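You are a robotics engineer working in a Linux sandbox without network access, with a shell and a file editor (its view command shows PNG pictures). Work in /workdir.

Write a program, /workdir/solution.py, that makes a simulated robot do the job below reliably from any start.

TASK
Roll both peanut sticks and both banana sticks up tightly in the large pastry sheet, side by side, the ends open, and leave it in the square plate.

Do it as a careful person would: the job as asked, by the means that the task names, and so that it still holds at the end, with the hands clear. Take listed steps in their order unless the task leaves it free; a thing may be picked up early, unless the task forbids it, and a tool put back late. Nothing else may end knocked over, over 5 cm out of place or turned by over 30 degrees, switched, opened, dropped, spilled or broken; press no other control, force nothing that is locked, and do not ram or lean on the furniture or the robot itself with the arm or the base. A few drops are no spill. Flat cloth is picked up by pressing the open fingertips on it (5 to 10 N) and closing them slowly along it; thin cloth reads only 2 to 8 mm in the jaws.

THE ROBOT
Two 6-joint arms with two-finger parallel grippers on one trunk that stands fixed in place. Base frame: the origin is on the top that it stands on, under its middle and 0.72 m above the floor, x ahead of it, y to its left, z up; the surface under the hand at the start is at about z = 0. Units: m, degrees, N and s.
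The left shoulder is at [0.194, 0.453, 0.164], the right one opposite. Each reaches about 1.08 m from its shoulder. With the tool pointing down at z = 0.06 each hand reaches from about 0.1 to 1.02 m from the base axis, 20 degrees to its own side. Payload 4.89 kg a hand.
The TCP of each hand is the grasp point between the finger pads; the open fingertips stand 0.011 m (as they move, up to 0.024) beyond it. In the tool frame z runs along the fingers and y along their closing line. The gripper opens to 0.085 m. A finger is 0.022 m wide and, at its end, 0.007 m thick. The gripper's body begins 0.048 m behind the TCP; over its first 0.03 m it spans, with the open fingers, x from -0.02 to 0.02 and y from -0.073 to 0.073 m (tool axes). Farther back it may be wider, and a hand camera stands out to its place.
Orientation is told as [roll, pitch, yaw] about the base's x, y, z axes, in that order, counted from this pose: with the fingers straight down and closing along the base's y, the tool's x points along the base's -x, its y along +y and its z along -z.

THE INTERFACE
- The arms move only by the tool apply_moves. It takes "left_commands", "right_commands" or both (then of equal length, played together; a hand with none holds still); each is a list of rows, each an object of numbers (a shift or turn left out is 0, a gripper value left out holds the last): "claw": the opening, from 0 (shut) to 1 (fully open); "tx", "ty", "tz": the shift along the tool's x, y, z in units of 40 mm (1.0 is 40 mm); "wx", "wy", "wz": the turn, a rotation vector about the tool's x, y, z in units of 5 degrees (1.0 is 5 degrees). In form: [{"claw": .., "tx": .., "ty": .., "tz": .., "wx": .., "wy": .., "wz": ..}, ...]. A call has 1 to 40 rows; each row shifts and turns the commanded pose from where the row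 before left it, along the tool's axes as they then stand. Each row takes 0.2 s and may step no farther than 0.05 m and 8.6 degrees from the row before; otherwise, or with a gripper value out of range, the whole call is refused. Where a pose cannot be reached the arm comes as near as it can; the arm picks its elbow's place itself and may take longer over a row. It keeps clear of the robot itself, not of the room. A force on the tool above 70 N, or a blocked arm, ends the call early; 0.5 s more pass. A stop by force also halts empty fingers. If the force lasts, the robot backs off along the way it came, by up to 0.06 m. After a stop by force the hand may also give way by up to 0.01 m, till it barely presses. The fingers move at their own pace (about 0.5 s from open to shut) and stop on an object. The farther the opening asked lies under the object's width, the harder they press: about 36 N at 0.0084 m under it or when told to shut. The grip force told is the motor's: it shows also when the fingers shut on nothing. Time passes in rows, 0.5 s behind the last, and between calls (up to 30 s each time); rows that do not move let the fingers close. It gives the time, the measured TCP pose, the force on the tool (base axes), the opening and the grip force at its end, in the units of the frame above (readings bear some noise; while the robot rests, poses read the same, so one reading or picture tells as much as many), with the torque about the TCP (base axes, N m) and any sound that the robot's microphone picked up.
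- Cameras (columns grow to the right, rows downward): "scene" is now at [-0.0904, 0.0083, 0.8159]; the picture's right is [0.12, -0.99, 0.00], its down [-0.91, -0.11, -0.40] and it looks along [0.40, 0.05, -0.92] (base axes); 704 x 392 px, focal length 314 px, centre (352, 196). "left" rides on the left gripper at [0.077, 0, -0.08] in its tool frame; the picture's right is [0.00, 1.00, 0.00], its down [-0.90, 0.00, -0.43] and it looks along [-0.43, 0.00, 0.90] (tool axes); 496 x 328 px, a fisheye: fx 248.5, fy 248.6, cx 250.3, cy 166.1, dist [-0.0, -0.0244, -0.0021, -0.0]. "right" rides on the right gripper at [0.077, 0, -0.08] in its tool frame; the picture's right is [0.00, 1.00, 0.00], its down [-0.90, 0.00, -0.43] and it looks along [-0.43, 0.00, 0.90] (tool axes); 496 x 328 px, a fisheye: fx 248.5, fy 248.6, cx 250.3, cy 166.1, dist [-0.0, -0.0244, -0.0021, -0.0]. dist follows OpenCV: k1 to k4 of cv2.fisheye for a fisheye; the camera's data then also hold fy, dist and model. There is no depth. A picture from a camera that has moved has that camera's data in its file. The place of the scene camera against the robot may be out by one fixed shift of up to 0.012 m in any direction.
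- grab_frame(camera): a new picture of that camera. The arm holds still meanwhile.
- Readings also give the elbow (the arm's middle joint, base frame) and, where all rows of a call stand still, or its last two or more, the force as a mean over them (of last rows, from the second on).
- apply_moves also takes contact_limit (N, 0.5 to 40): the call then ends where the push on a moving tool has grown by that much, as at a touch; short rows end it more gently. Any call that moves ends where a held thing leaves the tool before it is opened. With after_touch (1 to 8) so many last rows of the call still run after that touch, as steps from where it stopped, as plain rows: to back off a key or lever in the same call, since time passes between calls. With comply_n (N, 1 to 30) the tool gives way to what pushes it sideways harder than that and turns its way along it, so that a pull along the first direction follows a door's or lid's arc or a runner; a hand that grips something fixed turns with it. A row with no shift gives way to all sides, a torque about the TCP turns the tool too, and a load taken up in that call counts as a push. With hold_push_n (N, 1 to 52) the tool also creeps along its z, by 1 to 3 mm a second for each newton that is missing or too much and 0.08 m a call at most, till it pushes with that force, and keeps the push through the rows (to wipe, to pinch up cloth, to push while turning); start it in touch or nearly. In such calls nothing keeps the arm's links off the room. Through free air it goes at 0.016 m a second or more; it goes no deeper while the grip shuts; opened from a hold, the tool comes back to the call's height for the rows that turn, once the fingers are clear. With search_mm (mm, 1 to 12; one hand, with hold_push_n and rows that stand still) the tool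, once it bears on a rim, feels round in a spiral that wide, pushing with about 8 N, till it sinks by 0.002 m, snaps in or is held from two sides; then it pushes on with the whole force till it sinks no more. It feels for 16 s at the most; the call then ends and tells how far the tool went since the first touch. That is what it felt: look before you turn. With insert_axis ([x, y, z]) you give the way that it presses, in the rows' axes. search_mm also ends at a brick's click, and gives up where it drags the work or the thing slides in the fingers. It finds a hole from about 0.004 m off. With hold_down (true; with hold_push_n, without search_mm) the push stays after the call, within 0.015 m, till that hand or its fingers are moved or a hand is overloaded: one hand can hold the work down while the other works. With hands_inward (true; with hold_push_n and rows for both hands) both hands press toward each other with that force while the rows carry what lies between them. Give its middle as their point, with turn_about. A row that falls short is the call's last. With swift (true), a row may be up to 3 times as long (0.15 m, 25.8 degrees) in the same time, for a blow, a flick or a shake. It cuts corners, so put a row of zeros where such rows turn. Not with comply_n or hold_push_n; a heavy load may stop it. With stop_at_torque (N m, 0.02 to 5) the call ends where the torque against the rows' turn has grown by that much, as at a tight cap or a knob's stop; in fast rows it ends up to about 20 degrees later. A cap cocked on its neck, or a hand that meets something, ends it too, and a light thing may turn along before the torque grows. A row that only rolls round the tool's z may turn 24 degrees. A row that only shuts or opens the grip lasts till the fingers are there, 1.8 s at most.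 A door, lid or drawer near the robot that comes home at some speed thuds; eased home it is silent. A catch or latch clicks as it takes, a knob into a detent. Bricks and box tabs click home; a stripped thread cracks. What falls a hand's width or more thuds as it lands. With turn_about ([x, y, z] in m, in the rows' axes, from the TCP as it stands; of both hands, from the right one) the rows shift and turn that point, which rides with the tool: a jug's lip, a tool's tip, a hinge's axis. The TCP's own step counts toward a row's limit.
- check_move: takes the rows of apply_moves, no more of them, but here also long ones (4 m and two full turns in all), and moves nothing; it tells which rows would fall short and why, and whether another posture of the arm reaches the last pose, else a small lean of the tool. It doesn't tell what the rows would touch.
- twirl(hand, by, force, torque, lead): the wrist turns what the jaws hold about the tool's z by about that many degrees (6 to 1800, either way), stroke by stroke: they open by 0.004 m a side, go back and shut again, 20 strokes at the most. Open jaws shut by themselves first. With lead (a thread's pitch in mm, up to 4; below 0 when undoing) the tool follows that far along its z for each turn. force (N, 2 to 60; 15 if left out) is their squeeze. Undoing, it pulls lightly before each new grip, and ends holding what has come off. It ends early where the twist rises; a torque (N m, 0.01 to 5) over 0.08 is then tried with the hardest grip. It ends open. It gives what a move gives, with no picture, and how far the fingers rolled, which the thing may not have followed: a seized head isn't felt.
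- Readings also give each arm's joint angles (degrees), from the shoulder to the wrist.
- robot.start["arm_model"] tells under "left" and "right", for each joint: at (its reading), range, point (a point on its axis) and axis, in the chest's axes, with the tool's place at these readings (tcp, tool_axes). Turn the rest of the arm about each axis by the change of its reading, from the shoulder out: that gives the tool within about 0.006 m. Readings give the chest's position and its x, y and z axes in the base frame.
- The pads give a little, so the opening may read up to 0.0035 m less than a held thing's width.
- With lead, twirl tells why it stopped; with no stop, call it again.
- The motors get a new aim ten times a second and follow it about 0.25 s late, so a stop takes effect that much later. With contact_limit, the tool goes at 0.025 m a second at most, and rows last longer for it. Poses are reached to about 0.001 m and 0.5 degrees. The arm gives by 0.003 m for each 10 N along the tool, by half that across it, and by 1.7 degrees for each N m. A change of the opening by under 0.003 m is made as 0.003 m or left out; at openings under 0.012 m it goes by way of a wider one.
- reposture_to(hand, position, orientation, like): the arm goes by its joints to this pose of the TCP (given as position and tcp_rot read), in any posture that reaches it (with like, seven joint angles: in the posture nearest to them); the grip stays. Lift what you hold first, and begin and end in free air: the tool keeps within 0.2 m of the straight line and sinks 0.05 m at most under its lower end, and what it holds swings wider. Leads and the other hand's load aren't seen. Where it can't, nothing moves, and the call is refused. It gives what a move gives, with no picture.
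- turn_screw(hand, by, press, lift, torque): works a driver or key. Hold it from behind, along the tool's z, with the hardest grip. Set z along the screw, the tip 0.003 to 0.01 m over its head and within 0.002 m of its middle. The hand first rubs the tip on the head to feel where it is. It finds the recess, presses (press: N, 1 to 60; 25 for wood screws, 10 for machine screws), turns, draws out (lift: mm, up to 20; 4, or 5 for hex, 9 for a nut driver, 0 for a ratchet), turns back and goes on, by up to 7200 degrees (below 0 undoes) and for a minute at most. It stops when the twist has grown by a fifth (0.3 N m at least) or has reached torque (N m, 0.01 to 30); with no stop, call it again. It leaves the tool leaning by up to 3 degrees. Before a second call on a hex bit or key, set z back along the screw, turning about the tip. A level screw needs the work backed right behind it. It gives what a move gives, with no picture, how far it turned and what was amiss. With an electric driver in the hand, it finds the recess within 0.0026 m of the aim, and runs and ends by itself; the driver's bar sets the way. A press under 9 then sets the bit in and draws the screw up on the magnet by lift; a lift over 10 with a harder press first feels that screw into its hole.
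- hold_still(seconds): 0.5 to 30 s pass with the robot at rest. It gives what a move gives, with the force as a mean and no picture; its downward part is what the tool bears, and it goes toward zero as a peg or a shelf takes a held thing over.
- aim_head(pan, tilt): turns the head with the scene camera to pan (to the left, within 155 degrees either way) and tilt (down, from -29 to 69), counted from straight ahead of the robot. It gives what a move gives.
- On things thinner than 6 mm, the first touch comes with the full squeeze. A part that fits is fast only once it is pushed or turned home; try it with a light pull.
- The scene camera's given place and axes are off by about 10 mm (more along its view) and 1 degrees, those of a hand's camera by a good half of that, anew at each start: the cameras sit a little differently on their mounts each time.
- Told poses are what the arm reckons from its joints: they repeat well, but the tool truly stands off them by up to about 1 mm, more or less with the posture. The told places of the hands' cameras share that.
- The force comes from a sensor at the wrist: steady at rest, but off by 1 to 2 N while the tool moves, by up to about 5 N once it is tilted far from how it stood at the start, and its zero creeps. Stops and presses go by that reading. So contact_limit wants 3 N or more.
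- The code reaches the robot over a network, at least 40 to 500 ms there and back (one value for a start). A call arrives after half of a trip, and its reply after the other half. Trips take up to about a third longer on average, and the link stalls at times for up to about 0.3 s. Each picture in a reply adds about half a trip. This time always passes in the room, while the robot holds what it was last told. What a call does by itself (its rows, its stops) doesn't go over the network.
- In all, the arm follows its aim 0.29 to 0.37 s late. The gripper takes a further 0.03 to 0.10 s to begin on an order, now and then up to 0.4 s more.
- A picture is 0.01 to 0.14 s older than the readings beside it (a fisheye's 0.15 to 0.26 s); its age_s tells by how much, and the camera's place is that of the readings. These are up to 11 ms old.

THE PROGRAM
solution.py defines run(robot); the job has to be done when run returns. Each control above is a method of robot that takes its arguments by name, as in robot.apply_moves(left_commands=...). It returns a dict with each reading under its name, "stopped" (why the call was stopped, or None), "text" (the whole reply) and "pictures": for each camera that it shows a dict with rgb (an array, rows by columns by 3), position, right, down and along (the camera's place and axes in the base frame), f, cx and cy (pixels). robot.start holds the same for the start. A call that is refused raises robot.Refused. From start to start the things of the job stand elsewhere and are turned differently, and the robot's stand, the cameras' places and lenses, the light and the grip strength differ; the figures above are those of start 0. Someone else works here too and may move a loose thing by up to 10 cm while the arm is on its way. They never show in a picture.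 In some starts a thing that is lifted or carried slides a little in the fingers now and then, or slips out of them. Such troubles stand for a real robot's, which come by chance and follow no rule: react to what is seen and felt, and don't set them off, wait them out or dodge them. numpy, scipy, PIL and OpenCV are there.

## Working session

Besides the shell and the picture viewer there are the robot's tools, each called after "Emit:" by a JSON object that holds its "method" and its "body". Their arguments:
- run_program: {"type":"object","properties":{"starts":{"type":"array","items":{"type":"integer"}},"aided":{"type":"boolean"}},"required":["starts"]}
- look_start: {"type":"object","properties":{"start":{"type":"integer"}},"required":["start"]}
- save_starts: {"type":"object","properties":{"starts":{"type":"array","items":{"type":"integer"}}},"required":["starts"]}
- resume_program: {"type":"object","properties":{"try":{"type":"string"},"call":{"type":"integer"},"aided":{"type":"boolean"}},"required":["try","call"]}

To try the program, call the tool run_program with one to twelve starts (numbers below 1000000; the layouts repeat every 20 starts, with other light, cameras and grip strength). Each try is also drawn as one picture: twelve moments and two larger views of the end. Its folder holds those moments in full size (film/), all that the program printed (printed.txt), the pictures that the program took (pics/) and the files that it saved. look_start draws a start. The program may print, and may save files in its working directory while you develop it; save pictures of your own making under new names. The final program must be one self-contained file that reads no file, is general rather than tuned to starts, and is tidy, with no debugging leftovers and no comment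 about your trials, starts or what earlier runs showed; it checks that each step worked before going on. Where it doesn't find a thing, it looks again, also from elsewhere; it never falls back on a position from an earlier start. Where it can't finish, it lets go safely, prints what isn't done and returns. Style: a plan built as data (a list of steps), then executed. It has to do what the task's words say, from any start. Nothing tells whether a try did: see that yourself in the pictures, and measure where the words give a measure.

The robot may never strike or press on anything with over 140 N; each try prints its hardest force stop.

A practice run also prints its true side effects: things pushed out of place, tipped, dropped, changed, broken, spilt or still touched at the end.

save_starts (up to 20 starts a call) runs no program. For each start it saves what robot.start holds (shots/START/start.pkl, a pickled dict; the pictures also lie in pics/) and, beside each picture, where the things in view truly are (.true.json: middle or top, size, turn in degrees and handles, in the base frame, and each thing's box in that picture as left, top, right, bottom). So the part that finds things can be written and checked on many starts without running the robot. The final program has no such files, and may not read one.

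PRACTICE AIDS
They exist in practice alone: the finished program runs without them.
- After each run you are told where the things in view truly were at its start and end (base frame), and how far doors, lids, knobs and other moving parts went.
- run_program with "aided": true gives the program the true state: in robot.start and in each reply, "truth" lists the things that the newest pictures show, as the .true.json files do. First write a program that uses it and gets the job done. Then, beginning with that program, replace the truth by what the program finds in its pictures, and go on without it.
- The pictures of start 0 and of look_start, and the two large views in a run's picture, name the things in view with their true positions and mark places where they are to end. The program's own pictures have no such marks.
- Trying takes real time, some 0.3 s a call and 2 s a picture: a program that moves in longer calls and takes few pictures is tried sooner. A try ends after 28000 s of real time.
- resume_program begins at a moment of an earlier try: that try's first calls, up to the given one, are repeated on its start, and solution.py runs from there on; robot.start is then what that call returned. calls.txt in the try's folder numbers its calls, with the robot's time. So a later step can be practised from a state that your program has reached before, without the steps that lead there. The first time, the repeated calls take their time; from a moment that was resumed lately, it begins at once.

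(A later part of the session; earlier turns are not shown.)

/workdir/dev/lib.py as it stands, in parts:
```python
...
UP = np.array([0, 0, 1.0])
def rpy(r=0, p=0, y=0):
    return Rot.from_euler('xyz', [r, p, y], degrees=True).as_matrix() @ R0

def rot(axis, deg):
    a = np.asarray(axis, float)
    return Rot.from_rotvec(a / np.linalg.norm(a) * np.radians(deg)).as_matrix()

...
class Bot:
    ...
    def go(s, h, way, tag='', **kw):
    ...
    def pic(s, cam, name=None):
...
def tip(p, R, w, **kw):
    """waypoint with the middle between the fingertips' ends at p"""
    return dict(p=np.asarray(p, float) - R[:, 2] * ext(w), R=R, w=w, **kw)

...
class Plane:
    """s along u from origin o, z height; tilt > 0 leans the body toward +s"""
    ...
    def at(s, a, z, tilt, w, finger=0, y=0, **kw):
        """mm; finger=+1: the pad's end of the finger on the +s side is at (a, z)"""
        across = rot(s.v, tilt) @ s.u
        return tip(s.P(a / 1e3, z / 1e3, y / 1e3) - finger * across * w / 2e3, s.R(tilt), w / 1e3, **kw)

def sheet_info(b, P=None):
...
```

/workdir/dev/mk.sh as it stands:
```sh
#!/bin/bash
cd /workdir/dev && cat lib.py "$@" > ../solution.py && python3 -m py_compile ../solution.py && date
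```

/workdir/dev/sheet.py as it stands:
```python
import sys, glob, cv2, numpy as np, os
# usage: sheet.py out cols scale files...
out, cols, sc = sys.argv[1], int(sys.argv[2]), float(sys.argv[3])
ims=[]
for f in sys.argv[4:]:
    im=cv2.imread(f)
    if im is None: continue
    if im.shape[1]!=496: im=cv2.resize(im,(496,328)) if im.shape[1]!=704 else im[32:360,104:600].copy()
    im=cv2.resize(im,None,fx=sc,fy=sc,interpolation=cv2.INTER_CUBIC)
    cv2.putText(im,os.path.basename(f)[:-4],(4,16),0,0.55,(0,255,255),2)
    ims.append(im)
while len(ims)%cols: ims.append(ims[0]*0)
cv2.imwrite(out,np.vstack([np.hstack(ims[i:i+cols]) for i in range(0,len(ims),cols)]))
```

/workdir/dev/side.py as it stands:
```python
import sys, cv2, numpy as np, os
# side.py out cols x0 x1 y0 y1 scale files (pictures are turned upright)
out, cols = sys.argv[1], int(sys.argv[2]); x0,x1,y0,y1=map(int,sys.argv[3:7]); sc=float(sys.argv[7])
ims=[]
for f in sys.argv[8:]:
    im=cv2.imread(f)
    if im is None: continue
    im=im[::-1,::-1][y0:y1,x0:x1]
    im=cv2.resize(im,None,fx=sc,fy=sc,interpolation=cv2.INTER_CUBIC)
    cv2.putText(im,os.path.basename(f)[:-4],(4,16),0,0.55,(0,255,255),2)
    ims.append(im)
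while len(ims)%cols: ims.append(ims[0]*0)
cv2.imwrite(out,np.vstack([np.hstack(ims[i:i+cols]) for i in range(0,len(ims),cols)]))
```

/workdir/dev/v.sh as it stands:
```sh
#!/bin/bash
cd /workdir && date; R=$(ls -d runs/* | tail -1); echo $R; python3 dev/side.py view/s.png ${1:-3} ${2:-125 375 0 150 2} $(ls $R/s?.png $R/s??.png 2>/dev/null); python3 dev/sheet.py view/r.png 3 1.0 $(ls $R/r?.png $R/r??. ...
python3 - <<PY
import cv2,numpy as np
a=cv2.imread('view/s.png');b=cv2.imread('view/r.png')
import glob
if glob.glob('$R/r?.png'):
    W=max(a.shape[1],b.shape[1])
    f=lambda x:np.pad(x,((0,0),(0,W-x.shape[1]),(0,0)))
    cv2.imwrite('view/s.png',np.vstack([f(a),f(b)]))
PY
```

View /workdir/view/s.png

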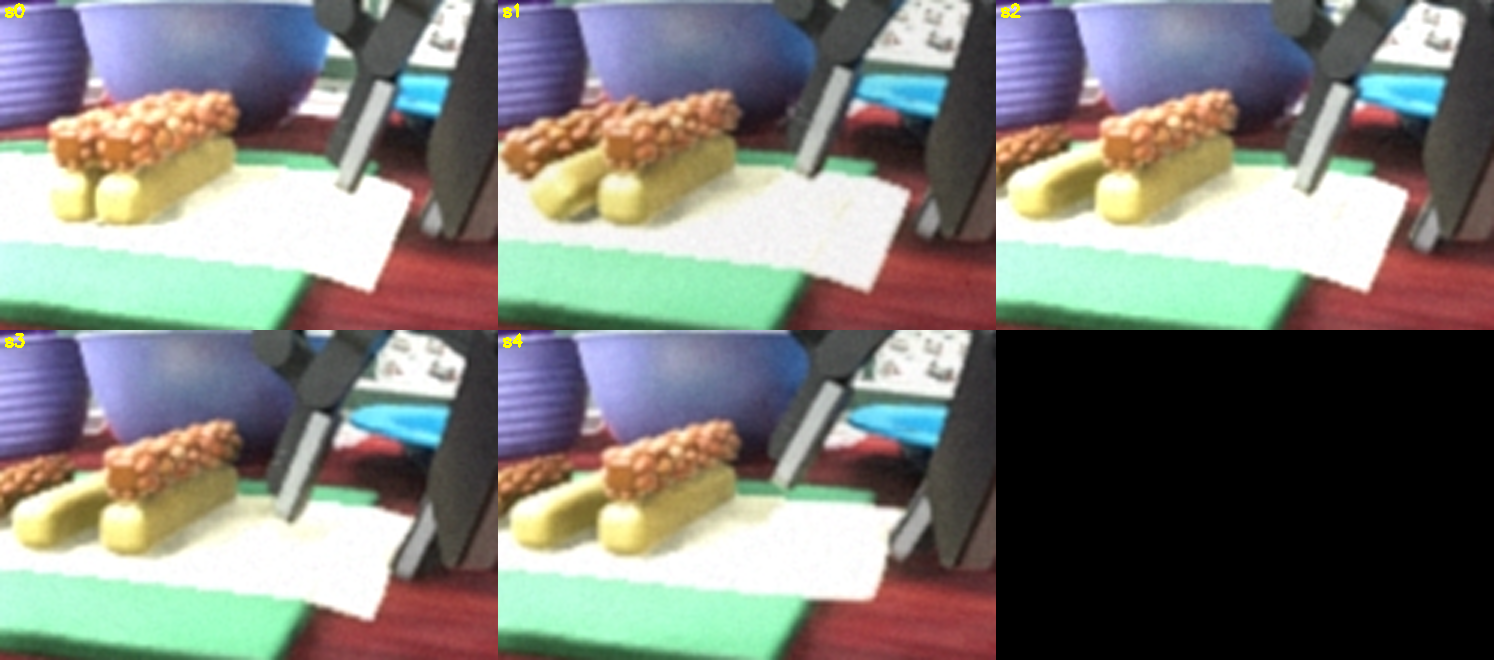

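```bash
cd /workdir; grep -E "stick|\] (gather|carry|place|over|side|touch)" runs/005_start3/printed.txt | cut -c1-190 | head -60; python3 - <<'EOF'
import json,glob
for i in range(20):
    d=json.load(open(glob.glob(f'shots/{i}/pics/*scene*.true.json')[0]))
    d=d if isinstance(d,list) else d['things']
    import numpy as np
    sh=[t for t in d if t['name']=='large pastry sheet']
    if sh:
        C=np.array(sh[0]['own_corners']); u=C[3]-C[0]; 
        if np.linalg.norm(u)<0.15: u=C[1]-C[0]
        yaw=(np.degrees(np.arctan2(u[1],u[0]))+90)%180-90
        print(i, sh[0]['centre'][:2], round(yaw,1), [ (t['name'][:6],t.get('centre',t.get('top'))[:2]) for t in d if t['name'] in ('wide bowl','plate','square plate')], [t['centre'][:2] for t in d if 'stick' in t['name']][::3])
EOF
```

```text
[2] over left rows=8 t=6.7 real=2.4 p=[0.2444 0.1727 0.0567] err=[-0.5 -0.   0. ] rot=[-0.2, 34.9, 3.0] F=[1.3, -0.6, -0.3] w=0.0662 gf=0.0 stop=None pics=[]
[4] gather left rows=13 t=11.4 real=7.5 p=[0.2483 0.1724 0.0323] err=[-0.3 -0.5  0.4] rot=[-0.1, 35.2, 3.0] F=[0.9, -0.7, -1.1] w=0.0314 gf=2.7 stop=None pics=[]
[5] carry left rows=16 t=15.3 real=7.9 p=[ 0.228  -0.0075  0.0675] err=[-1.1 -0.6  0.1] rot=[-0.1, 34.8, -89.2] F=[-0.2, 1.5, -1.0] w=0.0314 gf=2.4 stop=None pics=[]
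     {'name': 'peanut stick', 'centre': [0.235, 0.275, 0.012], 'yaw': 3.0, 'tilt': 0, 'foot_top_z': [0.004, 0.02]}
     {'name': 'peanut stick', 'centre': [0.237, 0.234, 0.012], 'yaw': 3.0, 'tilt': 0, 'foot_top_z': [0.004, 0.02]}
     {'name': 'banana stick', 'centre': [0.235, 0.001, 0.049], 'yaw': -89.0, 'tilt': 0, 'foot_top_z': [0.04, 0.057]}
     {'name': 'banana stick', 'centre': [0.22, 0.001, 0.049], 'yaw': -89.0, 'tilt': 0, 'foot_top_z': [0.04, 0.057]}
[7] place left rows=11 t=18.4 real=5.7 p=[ 0.2284 -0.0068  0.0871] err=[-0.7 -0.3  0.3] rot=[-0.1, 34.8, -89.3] F=[-0.6, 1.5, -0.9] w=0.0374 gf=0.0 stop=None pics=[]
     {'name': 'peanut stick', 'centre': [0.235, 0.275, 0.012], 'yaw': 3.0, 'tilt': 0, 'foot_top_z': [0.004, 0.02]}
     {'name': 'peanut stick', 'centre': [0.237, 0.234, 0.012], 'yaw': 3.0, 'tilt': 0, 'foot_top_z': [0.004, 0.02]}
     {'name': 'banana stick', 'centre': [0.235, 0.001, 0.017], 'yaw': -89.0, 'tilt': 0, 'foot_top_z': [0.009, 0.025]}
     {'name': 'banana stick', 'centre': [0.219, 0.001, 0.017], 'yaw': -89.0, 'tilt': 0, 'foot_top_z': [0.009, 0.025]}
[9] over left rows=14 t=22.1 real=3.0 p=[0.239  0.2547 0.0573] err=[-0.9 -0.   0.6] rot=[-0.3, 35.1, 2.9] F=[0.7, -0.1, 0.4] w=0.0662 gf=0.1 stop=None pics=[]
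[11] gather left rows=13 t=25.7 real=4.8 p=[0.2423 0.2545 0.0322] err=[-1.3 -0.4  0.3] rot=[0.1, 34.9, 3.0] F=[1.6, -1.2, -1.1] w=0.0326 gf=6.1 stop=None pics=[]
[12] carry left rows=16 t=29.6 real=6.8 p=[ 0.228  -0.0075  0.0835] err=[-1.1 -0.6  0.1] rot=[-0.1, 35.0, -89.1] F=[-0.3, 1.5, -0.8] w=0.0326 gf=6.5 stop=None pics=[]
     {'name': 'peanut stick', 'centre': [0.236, -0.001, 0.064], 'yaw': -89.0, 'tilt': 0, 'foot_top_z': [0.056, 0.072]}
     {'name': 'peanut stick', 'centre': [0.22, -0.001, 0.064], 'yaw': -89.0, 'tilt': 0, 'foot_top_z': [0.056, 0.073]}
     {'name': 'banana stick', 'centre': [0.235, 0.001, 0.017], 'yaw': -89.0, 'tilt': 0, 'foot_top_z': [0.009, 0.025]}
     {'name': 'banana stick', 'centre': [0.219, 0.001, 0.017], 'yaw': -89.0, 'tilt': 0, 'foot_top_z': [0.009, 0.025]}
[14] place left rows=11 t=32.9 real=4.3 p=[ 0.2277 -0.0069  0.1028] err=[-1.4 -0.4 -0. ] rot=[-0.1, 34.9, -89.0] F=[-0.1, 1.3, -0.4] w=0.0366 gf=0.1 stop=None pics=[]
     {'name': 'peanut stick', 'centre': [0.236, 0.0, 0.033], 'yaw': -89.0, 'tilt': 0, 'foot_top_z': [0.025, 0.041]}
     {'name': 'peanut stick', 'centre': [0.219, 0.0, 0.033], 'yaw': -89.0, 'tilt': 0, 'foot_top_z': [0.025, 0.041]}
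     {'name': 'banana stick', 'centre': [0.236, 0.001, 0.017], 'yaw': -89.0, 'tilt': 0, 'foot_top_z': [0.009, 0.025]}
     {'name': 'banana stick', 'centre': [0.219, 0.001, 0.017], 'yaw': -89.0, 'tilt': 0, 'foot_top_z': [0.009, 0.025]}
[16] side left rows=10 t=35.8 real=2.4 p=[0.2351 0.1431 0.0778] err=[ 5.1  7.4 24.8] rot=[0.1, -28.4, -89.8] F=[0.0, -1.0, 0.8] w=0.0851 gf=0.1 stop=None pics=[]
     {'name': 'peanut stick', 'centre': [0.236, 0.0, 0.033], 'yaw': -89.0, 'tilt': 0, 'foot_top_z': [0.025, 0.041]}
     {'name': 'peanut stick', 'centre': [0.219, 0.0, 0.033], 'yaw': -89.0, 'tilt': 0, 'foot_top_z': [0.025, 0.041]}
     {'name': 'banana stick', 'centre': [0.236, 0.001, 0.017], 'yaw': -89.0, 'tilt': 0, 'foot_top_z': [0.009, 0.025]}
     {'name': 'banana stick', 'centre': [0.219, 0.001, 0.017], 'yaw': -89.0, 'tilt': 0, 'foot_top_z': [0.009, 0.025]}
[18] over edge right rows=16 t=39.9 real=4.1 p=[0.1656 0.     0.0386] err=[-0.4  0.3  0.2] rot=[0.2, 0.3, 90.9] F=[-0.2, -0.4, 0.0] w=0.02 gf=0.2 stop=None pics=[]
[19] touch right rows=5 t=41.4 real=6.9 p=[1.661e-01 1.000e-04 3.340e-02] err=[0.1 0.4 5. ] rot=[0.1, 0.2, 90.8] F=[0.2, -0.4, 0.6] w=0.02 gf=0.1 stop=stopped in row 5 (right hand): the forc
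     {'name': 'peanut stick', 'centre': [0.236, 0.0, 0.033], 'yaw': -89.0, 'tilt': 0, 'foot_top_z': [0.025, 0.041]}
     {'name': 'peanut stick', 'centre': [0.219, 0.0, 0.033], 'yaw': -89.0, 'tilt': 0, 'foot_top_z': [0.025, 0.041]}
     {'name': 'banana stick', 'centre': [0.236, 0.001, 0.017], 'yaw': -89.0, 'tilt': 0, 'foot_top_z': [0.009, 0.025]}
     {'name': 'banana stick', 'centre': [0.219, 0.001, 0.017], 'yaw': -89.0, 'tilt': 0, 'foot_top_z': [0.009, 0.025]}
     {'name': 'peanut stick', 'centre': [0.236, 0.0, 0.033], 'yaw': -89.0, 'tilt': 0, 'foot_top_z': [0.025, 0.041]}
     {'name': 'peanut stick', 'centre': [0.219, 0.0, 0.033], 'yaw': -89.0, 'tilt': 0, 'foot_top_z': [0.025, 0.041]}
     {'name': 'banana stick', 'centre': [0.236, 0.001, 0.017], 'yaw': -89.0, 'tilt': 0, 'foot_top_z': [0.009, 0.025]}
     {'name': 'banana stick', 'centre': [0.219, 0.001, 0.017], 'yaw': -89.0, 'tilt': 0, 'foot_top_z': [0.009, 0.025]}
[26] over right rows=5 t=52.0 real=1.9 p=[0.2233 0.0007 0.0735] err=[ 0.3  0.1 -1.9] rot=[-0.1, -0.5, 90.8] F=[-0.1, -0.2, 0.8] w=0.0 gf=0.1 stop=None pics=[]
     {'name': 'peanut stick', 'centre': [0.236, 0.0, 0.033], 'yaw': -89.0, 'tilt': 0, 'foot_top_z': [0.025, 0.041]}
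     {'name': 'peanut stick', 'centre': [0.219, 0.0, 0.033], 'yaw': -89.0, 'tilt': 0, 'foot_top_z': [0.025, 0.041]}
     {'name': 'banana stick', 'centre': [0.236, 0.001, 0.017], 'yaw': -89.0, 'tilt': 0, 'foot_top_z': [0.009, 0.025]}
     {'name': 'banana stick', 'centre': [0.219, 0.001, 0.017], 'yaw': -89.0, 'tilt': 0, 'foot_top_z': [0.009, 0.025]}
     {'name': 'peanut stick', 'centre': [0.236, 0.0, 0.033], 'yaw': -89.0, 'tilt': 0, 'foot_top_z': [0.025, 0.041]}
     {'name': 'peanut stick', 'centre': [0.219, 0.0, 0.033], 'yaw': -89.0, 'tilt': 0, 'foot_top_z': [0.025, 0.041]}
     {'name': 'banana stick', 'centre': [0.236, 0.001, 0.017], 'yaw': -89.0, 'tilt': 0, 'foot_top_z': [0.009, 0.025]}
     {'name': 'banana stick', 'centre': [0.219, 0.001, 0.017], 'yaw': -89.0, 'tilt': 0, 'foot_top_z': [0.009, 0.025]}
0 [0.181, 0.062] 6.9 [('plate', [0.43, -0.151]), ('wide b', [0.412, 0.073])] [[0.193, 0.344], [0.193, 0.221]]
1 [0.267, 0.051] 1.4 [('plate', [0.48, -0.151]), ('wide b', [0.462, 0.073])] [[0.243, 0.344], [0.243, 0.221]]
2 [0.248, 0.0] 0.0 [('plate', [0.48, -0.201]), ('wide b', [0.462, 0.023])] [[0.244, 0.286], [0.251, 0.163]]
3 [0.25, 0.001] 0.9 [('plate', [0.48, -0.201]), ('wide b', [0.462, 0.023])] [[0.235, 0.275], [0.242, 0.152]]
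4 [0.199, 0.058] -0.9 [('plate', [0.43, -0.151]), ('wide b', [0.412, 0.073])] [[0.187, 0.328], [0.186, 0.205]]
5 [0.249, 0.034] 1.7 [('plate', [0.48, -0.151]), ('wide b', [0.462, 0.073])] [[0.243, 0.344], [0.243, 0.221]]
6 [0.244, 0.005] -8.1 [('plate', [0.48, -0.201]), ('wide b', [0.462, 0.023])] [[0.243, 0.294], [0.243, 0.171]]
7 [0.184, 0.05] -5.8 [('plate', [0.43, -0.151]), ('wide b', [0.412, 0.073])] [[0.183, 0.342], [0.186, 0.219]]
8 [0.246, 0.063] -3.5 [('plate', [0.48, -0.151]), ('wide b', [0.462, 0.073])] [[0.243, 0.344], [0.243, 0.221]]
9 [0.235, -0.003] 0.6 [('plate', [0.48, -0.201]), ('wide b', [0.462, 0.023])] [[0.237, 0.283], [0.246, 0.161]]
10 [0.25, 0.043] -12.3 [('plate', [0.48, -0.151]), ('wide b', [0.462, 0.073])] [[0.24, 0.333], [0.248, 0.21]]
11 [0.243, 0.052] -2.0 [('plate', [0.48, -0.151]), ('wide b', [0.462, 0.073])] [[0.243, 0.344], [0.243, 0.221]]
12 [0.269, 0.002] -0.9 [('plate', [0.485, -0.203]), ('wide b', [0.462, 0.023])] [[0.243, 0.294], [0.243, 0.171]]
13 [0.221, -0.03] 0.0 [('plate', [0.43, -0.251]), ('wide b', [0.412, -0.027])] [[0.193, 0.244], [0.193, 0.121]]
14 [0.203, -0.035] -0.3 [('plate', [0.43, -0.251]), ('wide b', [0.412, -0.027])] [[0.193, 0.244], [0.193, 0.121]]
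15 [0.235, -0.013] -16.7 [('plate', [0.48, -0.201]), ('wide b', [0.462, 0.023])] [[0.243, 0.294], [0.243, 0.171]]
16 [0.256, 0.012] -5.8 [('plate', [0.48, -0.201]), ('wide b', [0.462, 0.023])] [[0.243, 0.294], [0.243, 0.171]]
17 [0.249, 0.003] -2.3 [('plate', [0.48, -0.201]), ('wide b', [0.462, 0.023])] [[0.243, 0.294], [0.243, 0.171]]
18 [0.235, -0.007] -5.8 [('plate', [0.488, -0.205]), ('wide b', [0.462, 0.023])] [[0.243, 0.294], [0.243, 0.171]]
19 [0.251, -0.006] 2.9 [('plate', [0.48, -0.201]), ('wide b', [0.462, 0.023])] [[0.243, 0.294], [0.243, 0.171]]
```

```bash
cd /workdir/dev; cat >> lib.py <<'EOF'

def scoop(P, w=22, e=0.0):
    pts = [(2, 2.4, -20, 3), (2.5, 6, -23, 1), (3.5, 10, -27, 1), (7, 14, -31, 1), (11, 16, -35, 1)]
    return [P.at(e + s, z, t, w, -1, n=n) for s, z, t, n in pts] + [P.at(e + 12, 16, -35, x, -1, n=1) for x in (16, 10, 5, 0, 0)]
EOF
cat > e16.py <<'EOF'
def run(robot):
    b = Bot(robot)
    P = Plane([0.2505, -0.116], 90, cam=90)
    def look(n):
        b.pic('right', 's' + n); sheet_info(b, P)
    b.go('left', [P.at(20, 65, -10, 39, step=0.02), P.at(85, 60, 0, 39, step=0.03), P.at(85, 44, 0, 39, step=0.01)], 'over')
    b.go('left', [P.at(85, 11.5, 0, 39, step=0.01), dict(n=2)], 'down')
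    look('0')
    b.go('left', [P.at(85, 11.5, 0, 35, n=1), P.at(85, 11.5, 0, 31.5, n=2)], 'square')
    look('1')
    b.go('left', [P.at(85, 11.5, 0, 39, n=2), P.at(85, 60, 0, 39, step=0.015), P.at(10, 60, -10, 22), P.at(-6, 30, -20, 22, -1), P.at(-5, 8, -20, 22, -1, step=0.02)], 'leave')
    b.go('left', [P.at(-5, 2.3, -20, 22, -1, n=2)] + scoop(P), 'scoop')
    look('2')
    a = 68; r = 56
    way = [P.at(a - r * np.cos(np.radians(t)), 9 + r * np.sin(np.radians(t)), -35 + (t - 7) * 0.5, 0, n=1) for t in (15, 27, 39, 51, 63, 75, 88)]
    b.go('left', way, 'arc')
    look('3'); b.pic('left', 'r3')
    r = 26
    way = [P.at(a + r * np.sin(np.radians(t)), 41 + r * np.cos(np.radians(t)), 6 + t * 0.4, 0, n=1) for t in (15, 30, 45, 60, 72)]
    b.go('left', way, 'over')
    look('4'); b.pic('left', 'r4')
EOF
./mk.sh e16.py
```

```text
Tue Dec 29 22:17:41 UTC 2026
```

Emit:
{"method": "resume_program", "body": {"try": "runs/015_start3", "call": 22, "aided": true}}

```text
start 3: the program ran to its end; ended at 69 s after 14 calls; force stops 0; side effects: big wrapper is still touched; picture: runs/017_start3/film.png
truly, at the start (base frame, m): plate top [0.48, -0.201, 0.004], turned 90.0 degrees; large pastry sheet middle [0.25, 0.001, 0.008], its own corners [[0.15, 0.062, 0.008], [0.152, -0.063, 0.008], [0.35, -0.06, 0.008], [0.348, 0.065, 0.008]], 100% lying open; peanut stick middle [0.235, 0.275, 0.012], turned 3.0 degrees; peanut stick middle [0.237, 0.234, 0.012], turned 3.0 degrees; banana stick middle [0.24, 0.193, 0.012], turned 3.0 degrees; banana stick middle [0.242, 0.152, 0.012], turned 3.0 degrees; wide bowl middle [0.462, 0.023, 0.041], turned 90.0 degrees; peanut roll middle [0.538, -0.141, 0.011], turned 126.0 degrees; pastry wrapper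 middle [0.483, 0.01, 0.011], its own corners [[0.51, -0.009, 0.022], [0.496, 0.035, 0.009], [0.455, 0.027, 0.008], [0.466, -0.011, 0.01]], 100% lying open; peanut roll middle [0.53, -0.147, 0.009], turned 123.0 degrees; pastry wrapper middle [0.475, -0.001, 0.008], its own corners [[0.499, -0.017, 0.019], [0.501, 0.021, 0.006], [0.445, 0.015, 0.005], [0.454, -0.022, 0.01]], 100% lying open; pastry wrapper middle [0.48, 0.016, 0.009], its own corners [[0.514, -0.002, 0.023], [0.493, 0.041, 0.008], [0.448, 0.034, 0.006], [0.462, -0.008, 0.008]], 100% lying open; peanut roll middle [0.521, -0.154, 0.009], turned 123.0 degrees; pastry wrapper middle [0.498, 0.038, 0.01], its own corners [[0.517, 0.018, 0.02], [0.508, 0.061, 0.027], [0.481, 0.057, 0.004], [0.481, 0.012, 0.004]], 93% lying open; pastry wrapper middle [0.484, 0.023, 0.008], its own corners [[0.517, 0.007, 0.022], [0.499, 0.046, 0.011], [0.452, 0.038, 0.006], [0.464, -0.001, 0.008]], 100% lying open; peanut roll middle [0.619, 0.031, 0.009], turned 106.0 degrees
truly, at the end (base frame, m): plate top [0.48, -0.201, 0.004], turned 90.0 degrees; large pastry sheet middle [0.251, -0.001, 0.019], its own corners [[0.19, -0.016, 0.062], [0.312, -0.012, 0.052], [0.313, 0.082, 0.008], [0.188, 0.082, 0.008]], 68% lying open; peanut stick middle [0.251, -0.022, 0.033], turned 0.0 degrees; peanut stick middle [0.252, -0.039, 0.033], turned 0.0 degrees; banana stick middle [0.249, -0.022, 0.017], turned 0.0 degrees; banana stick middle [0.25, -0.039, 0.017], turned 0.0 degrees; rolling board middle [0.25, 0.001, 0.004], turned -89.0 degrees; wide bowl middle [0.462, 0.023, 0.041], turned 90.0 degrees; pastry wrapper middle [0.462, 0.014, 0.01], its own corners [[0.491, 0.004, 0.012], [0.475, 0.04, 0.008], [0.436, 0.027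, 0.006], [0.453, -0.016, 0.01]], 100% lying open; pastry wrapper middle [0.466, 0.003, 0.009], its own corners [[0.494, -0.014, 0.015], [0.487, 0.025, 0.008], [0.439, 0.019, 0.005], [0.443, -0.019, 0.01]], 100% lying open; pastry wrapper middle [0.469, 0.016, 0.01], its own corners [[0.505, 0.012, 0.014], [0.477, 0.047, 0.006], [0.435, 0.021, 0.006], [0.457, -0.016, 0.01]], 100% lying open; filling tray middle [0.239, 0.213, 0.006], turned -87.0 degrees; pastry wrapper middle [0.483, 0.01, 0.011], its own corners [[0.51, -0.009, 0.022], [0.496, 0.035, 0.009], [0.455, 0.027, 0.008], [0.466, -0.011, 0.01]], 100% lying open; pastry wrapper middle [0.481, 0.027, 0.007], its own corners [[0.516, 0.016, 0.02], [0.495, 0.056, 0.012], [0.445, 0.035, 0.005], [0.463, 0.0, 0.008]], 100% lying open; pastry wrapper middle [0.484, 0.023, 0.008], its own corners [[0.517, 0.007, 0.022], [0.499, 0.046, 0.011], [0.452, 0.038, 0.006], [0.464, -0.001, 0.008]], 100% lying open; pastry wrapper middle [0.498, 0.038, 0.01], its own corners [[0.517, 0.018, 0.02], [0.508, 0.061, 0.027], [0.481, 0.057, 0.004], [0.481, 0.012, 0.004]], 93% lying open
[1] over left rows=7 t=54.1 real=2.2 p=[ 0.2502 -0.0314  0.0671] err=[-0.3 -0.4  0.4] rot=[0.1, 0.1, -180.0] F=[0.2, -0.2, 0.4] T=[0.04, 0.02, -0.01] w=0.0392 gf=0.0 
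[2] down left rows=6 t=56.0 real=7.1 p=[ 0.2501 -0.0313  0.035 ] err=[-0.4 -0.3  0.8] rot=[0.0, 0.1, -180.0] F=[-0.3, -0.1, 0.3] T=[0.01, -0.05, 0.0] w=0.0392 gf=0.0 
    sheet [[0, 62, 6], [0, -62, 4], [198, -62, 8], [198, 63, 8]] top 0.009 open 1.0
     [('p', 93, 0, 33, 0.0, 0), ('p', 75, -1, 33, 0.0, 0), ('b', 91, 2, 17, 0.0, 0), ('b', 75, 2, 17, 0.0, 0)]
[4] square left rows=3 t=57.4 real=7.9 p=[ 0.2507 -0.0308  0.0344] err=[ 0.2  0.2 -0.7] rot=[0.1, 0.1, -180.0] F=[-0.6, -1.1, 1.0] T=[0.11, -0.05, -0.01] w=0.0326 gf=2.5 
    sheet [[0, 62, 6], [0, -62, 5], [198, -62, 8], [198, 63, 8]] top 0.009 open 1.0
     [('p', 93, 0, 33, 0.0, 0), ('p', 77, -1, 33, 0.0, 0), ('b', 93, 2, 17, 0.0, 0), ('b', 77, 1, 17, 0.0, 0)]
[6] leave left rows=12 t=60.9 real=11.3 p=[ 0.2513 -0.1185  0.0344] err=[ 0.8  0.5 -0.2] rot=[-19.8, 0.2, -179.9] F=[0.1, 0.3, 0.4] T=[-0.04, 0.0, -0.02] w=0.0218 gf=0.1 
[7] scoop left rows=14 t=64.4 real=26.5 p=[ 0.2503 -0.1188  0.0359] err=[-0.2 -0.8 -0.1] rot=[-34.9, 0.0, -179.9] F=[-0.2, 2.6, 0.2] T=[-0.25, -0.03, -0.07] w=0.0015 gf=38.7 
    sheet [[4, 62, 27], [2, -60, 23], [198, -62, 8], [198, 63, 8]] top 0.027 open 1.0
     [('p', 94, 0, 33, 0.0, 0), ('p', 77, -1, 33, 0.0, 0), ('b', 93, 2, 17, 0.0, 0), ('b', 77, 1, 17, 0.0, 0)]
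[9] arc left rows=7 t=66.7 real=24.8 p=[ 0.2494 -0.0481  0.0894] err=[-1.1 -0.5  0.2] rot=[5.4, -0.1, -180.0] F=[0.6, -0.6, 0.3] T=[0.13, 0.08, 0.0] w=0.0011 gf=38.0 
    sheet [[61, 63, 76], [77, -58, 76], [198, -62, 8], [198, 63, 8]] top 0.076 open 0.69
     [('p', 94, 0, 33, 0.0, 0), ('p', 77, -1, 33, 0.0, 0), ('b', 93, 2, 17, 0.0, 0), ('b', 77, 1, 17, 0.0, 0)]
[12] over left rows=5 t=68.7 real=25.0 p=[ 0.2513 -0.0094  0.0695] err=[ 0.8 -0.   0.4] rot=[34.8, 0.1, 180.0] F=[0.0, -1.5, 0.8] T=[0.29, 0.03, 0.01] w=0.0011 gf=38.5 
    sheet [[101, 61, 62], [104, -61, 52], [198, -62, 8], [198, 63, 8]] top 0.062 open 0.68
     [('p', 94, 0, 33, 0.0, 0), ('p', 77, -1, 33, 0.0, 1), ('b', 94, 2, 17, 0.0, 0), ('b', 77, 1, 17, 0.0, 1)]
```

```bash
cd /workdir; dev/v.sh 3 "170 336 10 130 3"; R=$(ls -d runs/* | tail -1); tail -1 $R/calls.txt
```

```text
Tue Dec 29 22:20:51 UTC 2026
runs/017_start3
36 69.0 s grab_frame
```

View /workdir/view/s.png

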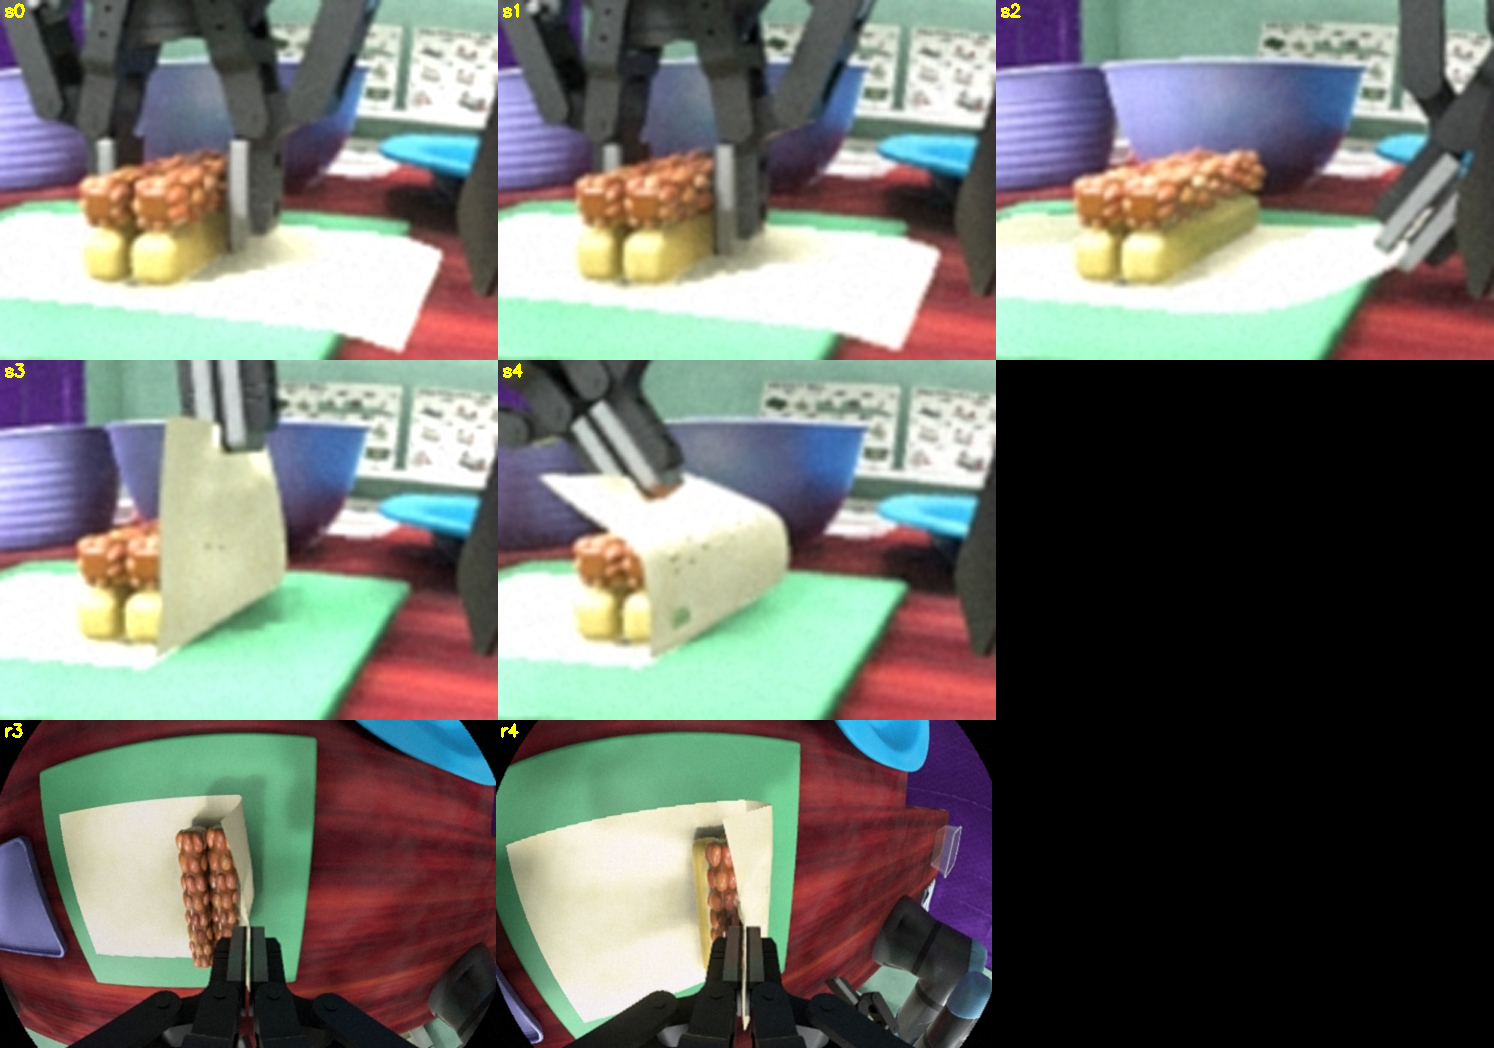

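```bash
cd /workdir/dev; cat > e17.py <<'EOF'
def run(robot):
    b = Bot(robot)
    P = Plane([0.2505, -0.116], 90, cam=90)
    def look(n):
        b.pic('right', 's' + n); sheet_info(b, P)
    b.go('left', [P.at(93, 49.5, 35, 7, 1, n=1), P.at(93, 49.5, 35, 14, 1, n=1), P.at(83, 57, 20, 28, -1, n=2), P.at(84, 54, 0, 40, -1, n=3)], 'open')
    look('0')
    b.go('left', [P.at(88, 44.5, 0, 40, -1, n=2), P.at(106, 44.5, 0, 40, -1, n=4), P.at(104, 52, 0, 40, -1, n=1)], 'iron')
    look('1')
    Q = Plane([0.2505, -0.116], 90, cam=-90)
    b.go('left', [P.at(83, 70, 0, 46, n=2), dict(R=rpy(0, 0, -90), deg=23), dict(Q.at(83, 70, 0, 46), deg=23)], 'turn')
    look('2')
    b.go('left', [Q.at(83, 45, 0, 46, n=2), Q.at(83, 12, 0, 46, step=0.01), Q.at(84.5, 12, 0, 38, n=2), Q.at(84.5, 12, 0, 33, n=3)], 'grip')
    look('3')
    # turn about the middle of what is left flat
    o = np.array([0.25, 0.001, 0.0125])
    way = []
    t0 = Q.P(0.0845, 0.0125)
    for k in np.linspace(0, 1, 24)[1:]:
        ang = -180 * k
        off = rot(UP, ang) @ np.array([0, -1, 0]) * (np.linalg.norm((t0 - o)[:2]) * (1 - k) + 0.045 * k)
        way.append(tip(o + off, rpy(0, 0, ang), 0.033, n=1))
    b.go('left', way, 'half turn')
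    look('4')
    b.go('left', [tip([0.25, -0.116 + 0.1135, 0.0125], rpy(0, 0, -180), 0.033, step=0.008)], 'push')
    look('5')
    b.go('left', [tip([0.25, -0.116 + 0.1135, 0.012], rpy(0, 0, -180), 0.033, n=1), tip([0.25, -0.116 + 0.1135, 0.012], rpy(0, 0, -180), 0.042, n=2), tip([0.25, -0.116 + 0.1135, 0.08], rpy(0, 0, -180), 0.042, step=0.015)], 'release')
    look('6'); b.pic('left', 'r6')
EOF
./mk.sh e17.py
```

```text
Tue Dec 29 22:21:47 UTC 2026
```

Emit:
{"method": "resume_program", "body": {"try": "runs/017_start3", "call": 36, "aided": true}}

```text
start 3: the program ran to its end; ended at 90 s after 15 calls; force stops 0; side effects: none; picture: runs/018_start3/film.png
truly, at the start (base frame, m): plate top [0.48, -0.201, 0.004], turned 90.0 degrees; large pastry sheet middle [0.25, 0.001, 0.008], its own corners [[0.15, 0.062, 0.008], [0.152, -0.063, 0.008], [0.35, -0.06, 0.008], [0.348, 0.065, 0.008]], 100% lying open; peanut stick middle [0.235, 0.275, 0.012], turned 3.0 degrees; peanut stick middle [0.237, 0.234, 0.012], turned 3.0 degrees; banana stick middle [0.24, 0.193, 0.012], turned 3.0 degrees; banana stick middle [0.242, 0.152, 0.012], turned 3.0 degrees; wide bowl middle [0.462, 0.023, 0.041], turned 90.0 degrees; peanut roll middle [0.538, -0.141, 0.011], turned 126.0 degrees; pastry wrapper middle [0.483, 0.01, 0.011], its own corners [[0.51, -0.009, 0.022], [0.496, 0.035, 0.009], [0.455, 0.027, 0.008], [0.466, -0.011, 0.01]], 100% lying open; peanut roll middle [0.53, -0.147, 0.009], turned 123.0 degrees; pastry wrapper middle [0.475, -0.001, 0.008], its own corners [[0.499, -0.017, 0.019], [0.501, 0.021, 0.006], [0.445, 0.015, 0.005], [0.454, -0.022, 0.01]], 100% lying open; pastry wrapper middle [0.48, 0.016, 0.009],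 its own corners [[0.514, -0.002, 0.023], [0.493, 0.041, 0.008], [0.448, 0.034, 0.006], [0.462, -0.008, 0.008]], 100% lying open; peanut roll middle [0.521, -0.154, 0.009], turned 123.0 degrees; pastry wrapper middle [0.498, 0.038, 0.01], its own corners [[0.517, 0.018, 0.02], [0.508, 0.061, 0.027], [0.481, 0.057, 0.004], [0.481, 0.012, 0.004]], 93% lying open; pastry wrapper middle [0.484, 0.023, 0.008], its own corners [[0.517, 0.007, 0.022], [0.499, 0.046, 0.011], [0.452, 0.038, 0.006], [0.464, -0.001, 0.008]], 100% lying open; peanut roll middle [0.619, 0.031, 0.009], turned 106.0 degrees
truly, at the end (base frame, m): plate top [0.48, -0.201, 0.004], turned 90.0 degrees; large pastry sheet middle [0.259, -0.006, 0.019], its own corners [[0.309, -0.015, 0.028], [0.192, -0.021, 0.039], [0.227, -0.092, 0.008], [0.344, -0.049, 0.014]], 57% lying open; peanut stick middle [0.248, -0.011, 0.033], turned 180.0 degrees; peanut stick middle [0.249, 0.006, 0.033], turned 180.0 degrees; banana stick middle [0.25, -0.011, 0.017], turned 180.0 degrees; banana stick middle [0.249, 0.006, 0.017], turned 180.0 degrees; rolling board middle [0.25, 0.001, 0.004], turned -89.0 degrees; wide bowl middle [0.462, 0.023, 0.041], turned 90.0 degrees; pastry wrapper middle [0.458, 0.011, 0.006], its own corners [[0.461, -0.017, 0.009], [0.485, 0.015, 0.006], [0.456, 0.039, 0.004], [0.43, 0.007, 0.004]], 100% lying open; pastry wrapper middle [0.462, 0.014, 0.01], its own corners [[0.491, 0.004, 0.012], [0.475, 0.04, 0.008], [0.436, 0.027, 0.006], [0.453, -0.016, 0.01]], 100% lying open; pastry wrapper middle [0.462, 0.018, 0.009], its own corners [[0.487, 0.001, 0.011], [0.484, 0.044, 0.006], [0.439, 0.032, 0.006], [0.437, -0.007, 0.006]], 100% lying open; pastry wrapper middle [0.464,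 -0.006, 0.006], its own corners [[0.485, -0.015, 0.007], [0.466, 0.022, 0.004], [0.442, 0.002, 0.004], [0.461, -0.031, 0.019]], 100% lying open; pastry wrapper middle [0.466, 0.003, 0.009], its own corners [[0.494, -0.014, 0.015], [0.487, 0.025, 0.008], [0.439, 0.019, 0.005], [0.443, -0.019, 0.01]], 100% lying open; filling tray middle [0.239, 0.213, 0.006], turned -87.0 degrees; pastry wrapper middle [0.469, 0.016, 0.01], its own corners [[0.505, 0.012, 0.014], [0.477, 0.047, 0.006], [0.435, 0.021, 0.006], [0.457, -0.016, 0.01]], 100% lying open; pastry wrapper middle [0.475, -0.001, 0.008], its own corners [[0.499, -0.017, 0.019], [0.501, 0.021, 0.006], [0.445, 0.015, 0.005], [0.454, -0.022, 0.01]], 100% lying open
, -0.7, 0.1] T=[0.1, 0.06, -0.01] w=0.04 gf=0.0 
    sheet [[100, 62, 41], [101, -60, 40], [198, -62, 8], [198, 63, 8]] top 0.047 open 0.72
     [('p', 94, 0, 33, 0.0, 0), ('p', 77, -1, 33, 0.0, 0), ('b', 94, 2, 17, 0.0, 0), ('b', 77, 1, 17, 0.0, 0)]
[3] iron left rows=7 t=73.5 real=17.9 p=[0.2506 0.0081 0.0748] err=[0.1 0.1 0.2] rot=[0.1, 0.1, -179.8] F=[0.2, -0.4, -0.2] T=[0.04, 0.04, -0.01] w=0.04 gf=0.0 
    sheet [[104, 62, 39], [104, -60, 39], [198, -62, 8], [198, 63, 8]] top 0.046 open 0.7
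     [('p', 94, 0, 33, 0.0, 0), ('p', 77, -1, 33, 0.0, 0), ('b', 93, 2, 17, 0.0, 0), ('b', 77, 1, 17, 0.0, 0)]
[5] turn left rows=10 t=76.3 real=5.2 p=[ 0.2502 -0.0334  0.0915] err=[-0.3 -0.4 -0.2] rot=[-0.1, 0.2, 0.1] F=[-0.2, -0.2, -0.3] T=[0.03, -0.03, 0.01] w=0.0459 gf=0.1 
    sheet [[104, 62, 39], [104, -60, 39], [198, -62, 8], [198, 63, 8]] top 0.046 open 0.7
     [('p', 94, 0, 33, 0.0, 0), ('p', 77, -1, 33, 0.0, 0), ('b', 93, 2, 17, 0.0, 0), ('b', 77, 1, 17, 0.0, 0)]
[7] grip left rows=11 t=79.5 real=27.2 p=[ 0.2504 -0.0316  0.035 ] err=[-0.1 -0.1 -0.4] rot=[0.0, 0.3, -0.1] F=[0.1, -0.3, -0.3] T=[0.08, 0.01, 0.0] w=0.0337 gf=2.1 
    sheet [[105, 61, 38], [104, -60, 38], [198, -62, 8], [198, 63, 8]] top 0.046 open 0.68
     [('p', 93, 0, 33, 0.0, 0), ('p', 77, -1, 33, 0.0, 0), ('b', 93, 2, 17, 0.0, 0), ('b', 77, 1, 17, 0.0, 0)]
[9] half turn left rows=23 t=85.0 real=71.9 p=[0.2503 0.0456 0.0357] err=[ 0.3 -0.4 -0.2] rot=[-0.3, -0.2, 179.9] F=[-0.9, -0.1, -0.6] T=[0.01, -0.09, -0.01] w=0.0337 gf=1.6 
    sheet [[146, -62, 39], [143, 59, 40], [45, 29, 8], [81, -92, 8]] top 0.048 open 0.66
     [('p', 153, 2, 33, 180.0, 1), ('p', 169, 1, 36, 180.0, 1), ('b', 153, 0, 17, 180.0, 1), ('b', 169, 1, 19, 180.0, 1)]
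[11] push left rows=7 t=87.3 real=30.2 p=[ 0.2496 -0.0026  0.0355] err=[-0.4 -0.1 -0.4] rot=[-0.4, -0.2, 180.0] F=[0.1, -0.3, -0.3] T=[0.05, 0.02, 0.0] w=0.0337 gf=1.8 
    sheet [[101, -60, 34], [97, 60, 40], [24, 23, 8], [67, -93, 15]] top 0.049 open 0.56
     [('p', 105, 3, 33, 180.0, 1), ('p', 121, 2, 36, 180.0, 1), ('b', 105, 1, 17, 180.0, 1), ('b', 121, 1, 20, 180.0, 2)]
[13] release left rows=8 t=89.8 real=23.1 p=[ 0.2497 -0.0025  0.1026] err=[-0.3  0.   0.3] rot=[-0.2, -0.1, 180.0] F=[0.0, -0.6, -0.1] T=[0.08, 0.0, -0.01] w=0.0425 gf=0.1 
    sheet [[101, -58, 28], [95, 59, 39], [24, 23, 8], [67, -93, 14]] top 0.047 open 0.57
     [('p', 105, 3, 33, 180.0, 0), ('p', 122, 2, 33, 180.0, 0), ('b', 105, 1, 17, 180.0, 0), ('b', 122, 2, 17, 180.0, 0)]
```

```bash
cd /workdir; dev/v.sh 3 "150 350 10 130 2.5"; R=$(ls -d runs/* | tail -1); tail -1 $R/calls.txt
```

```text
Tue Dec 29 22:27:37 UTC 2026
runs/018_start3
51 90.1 s grab_frame
```

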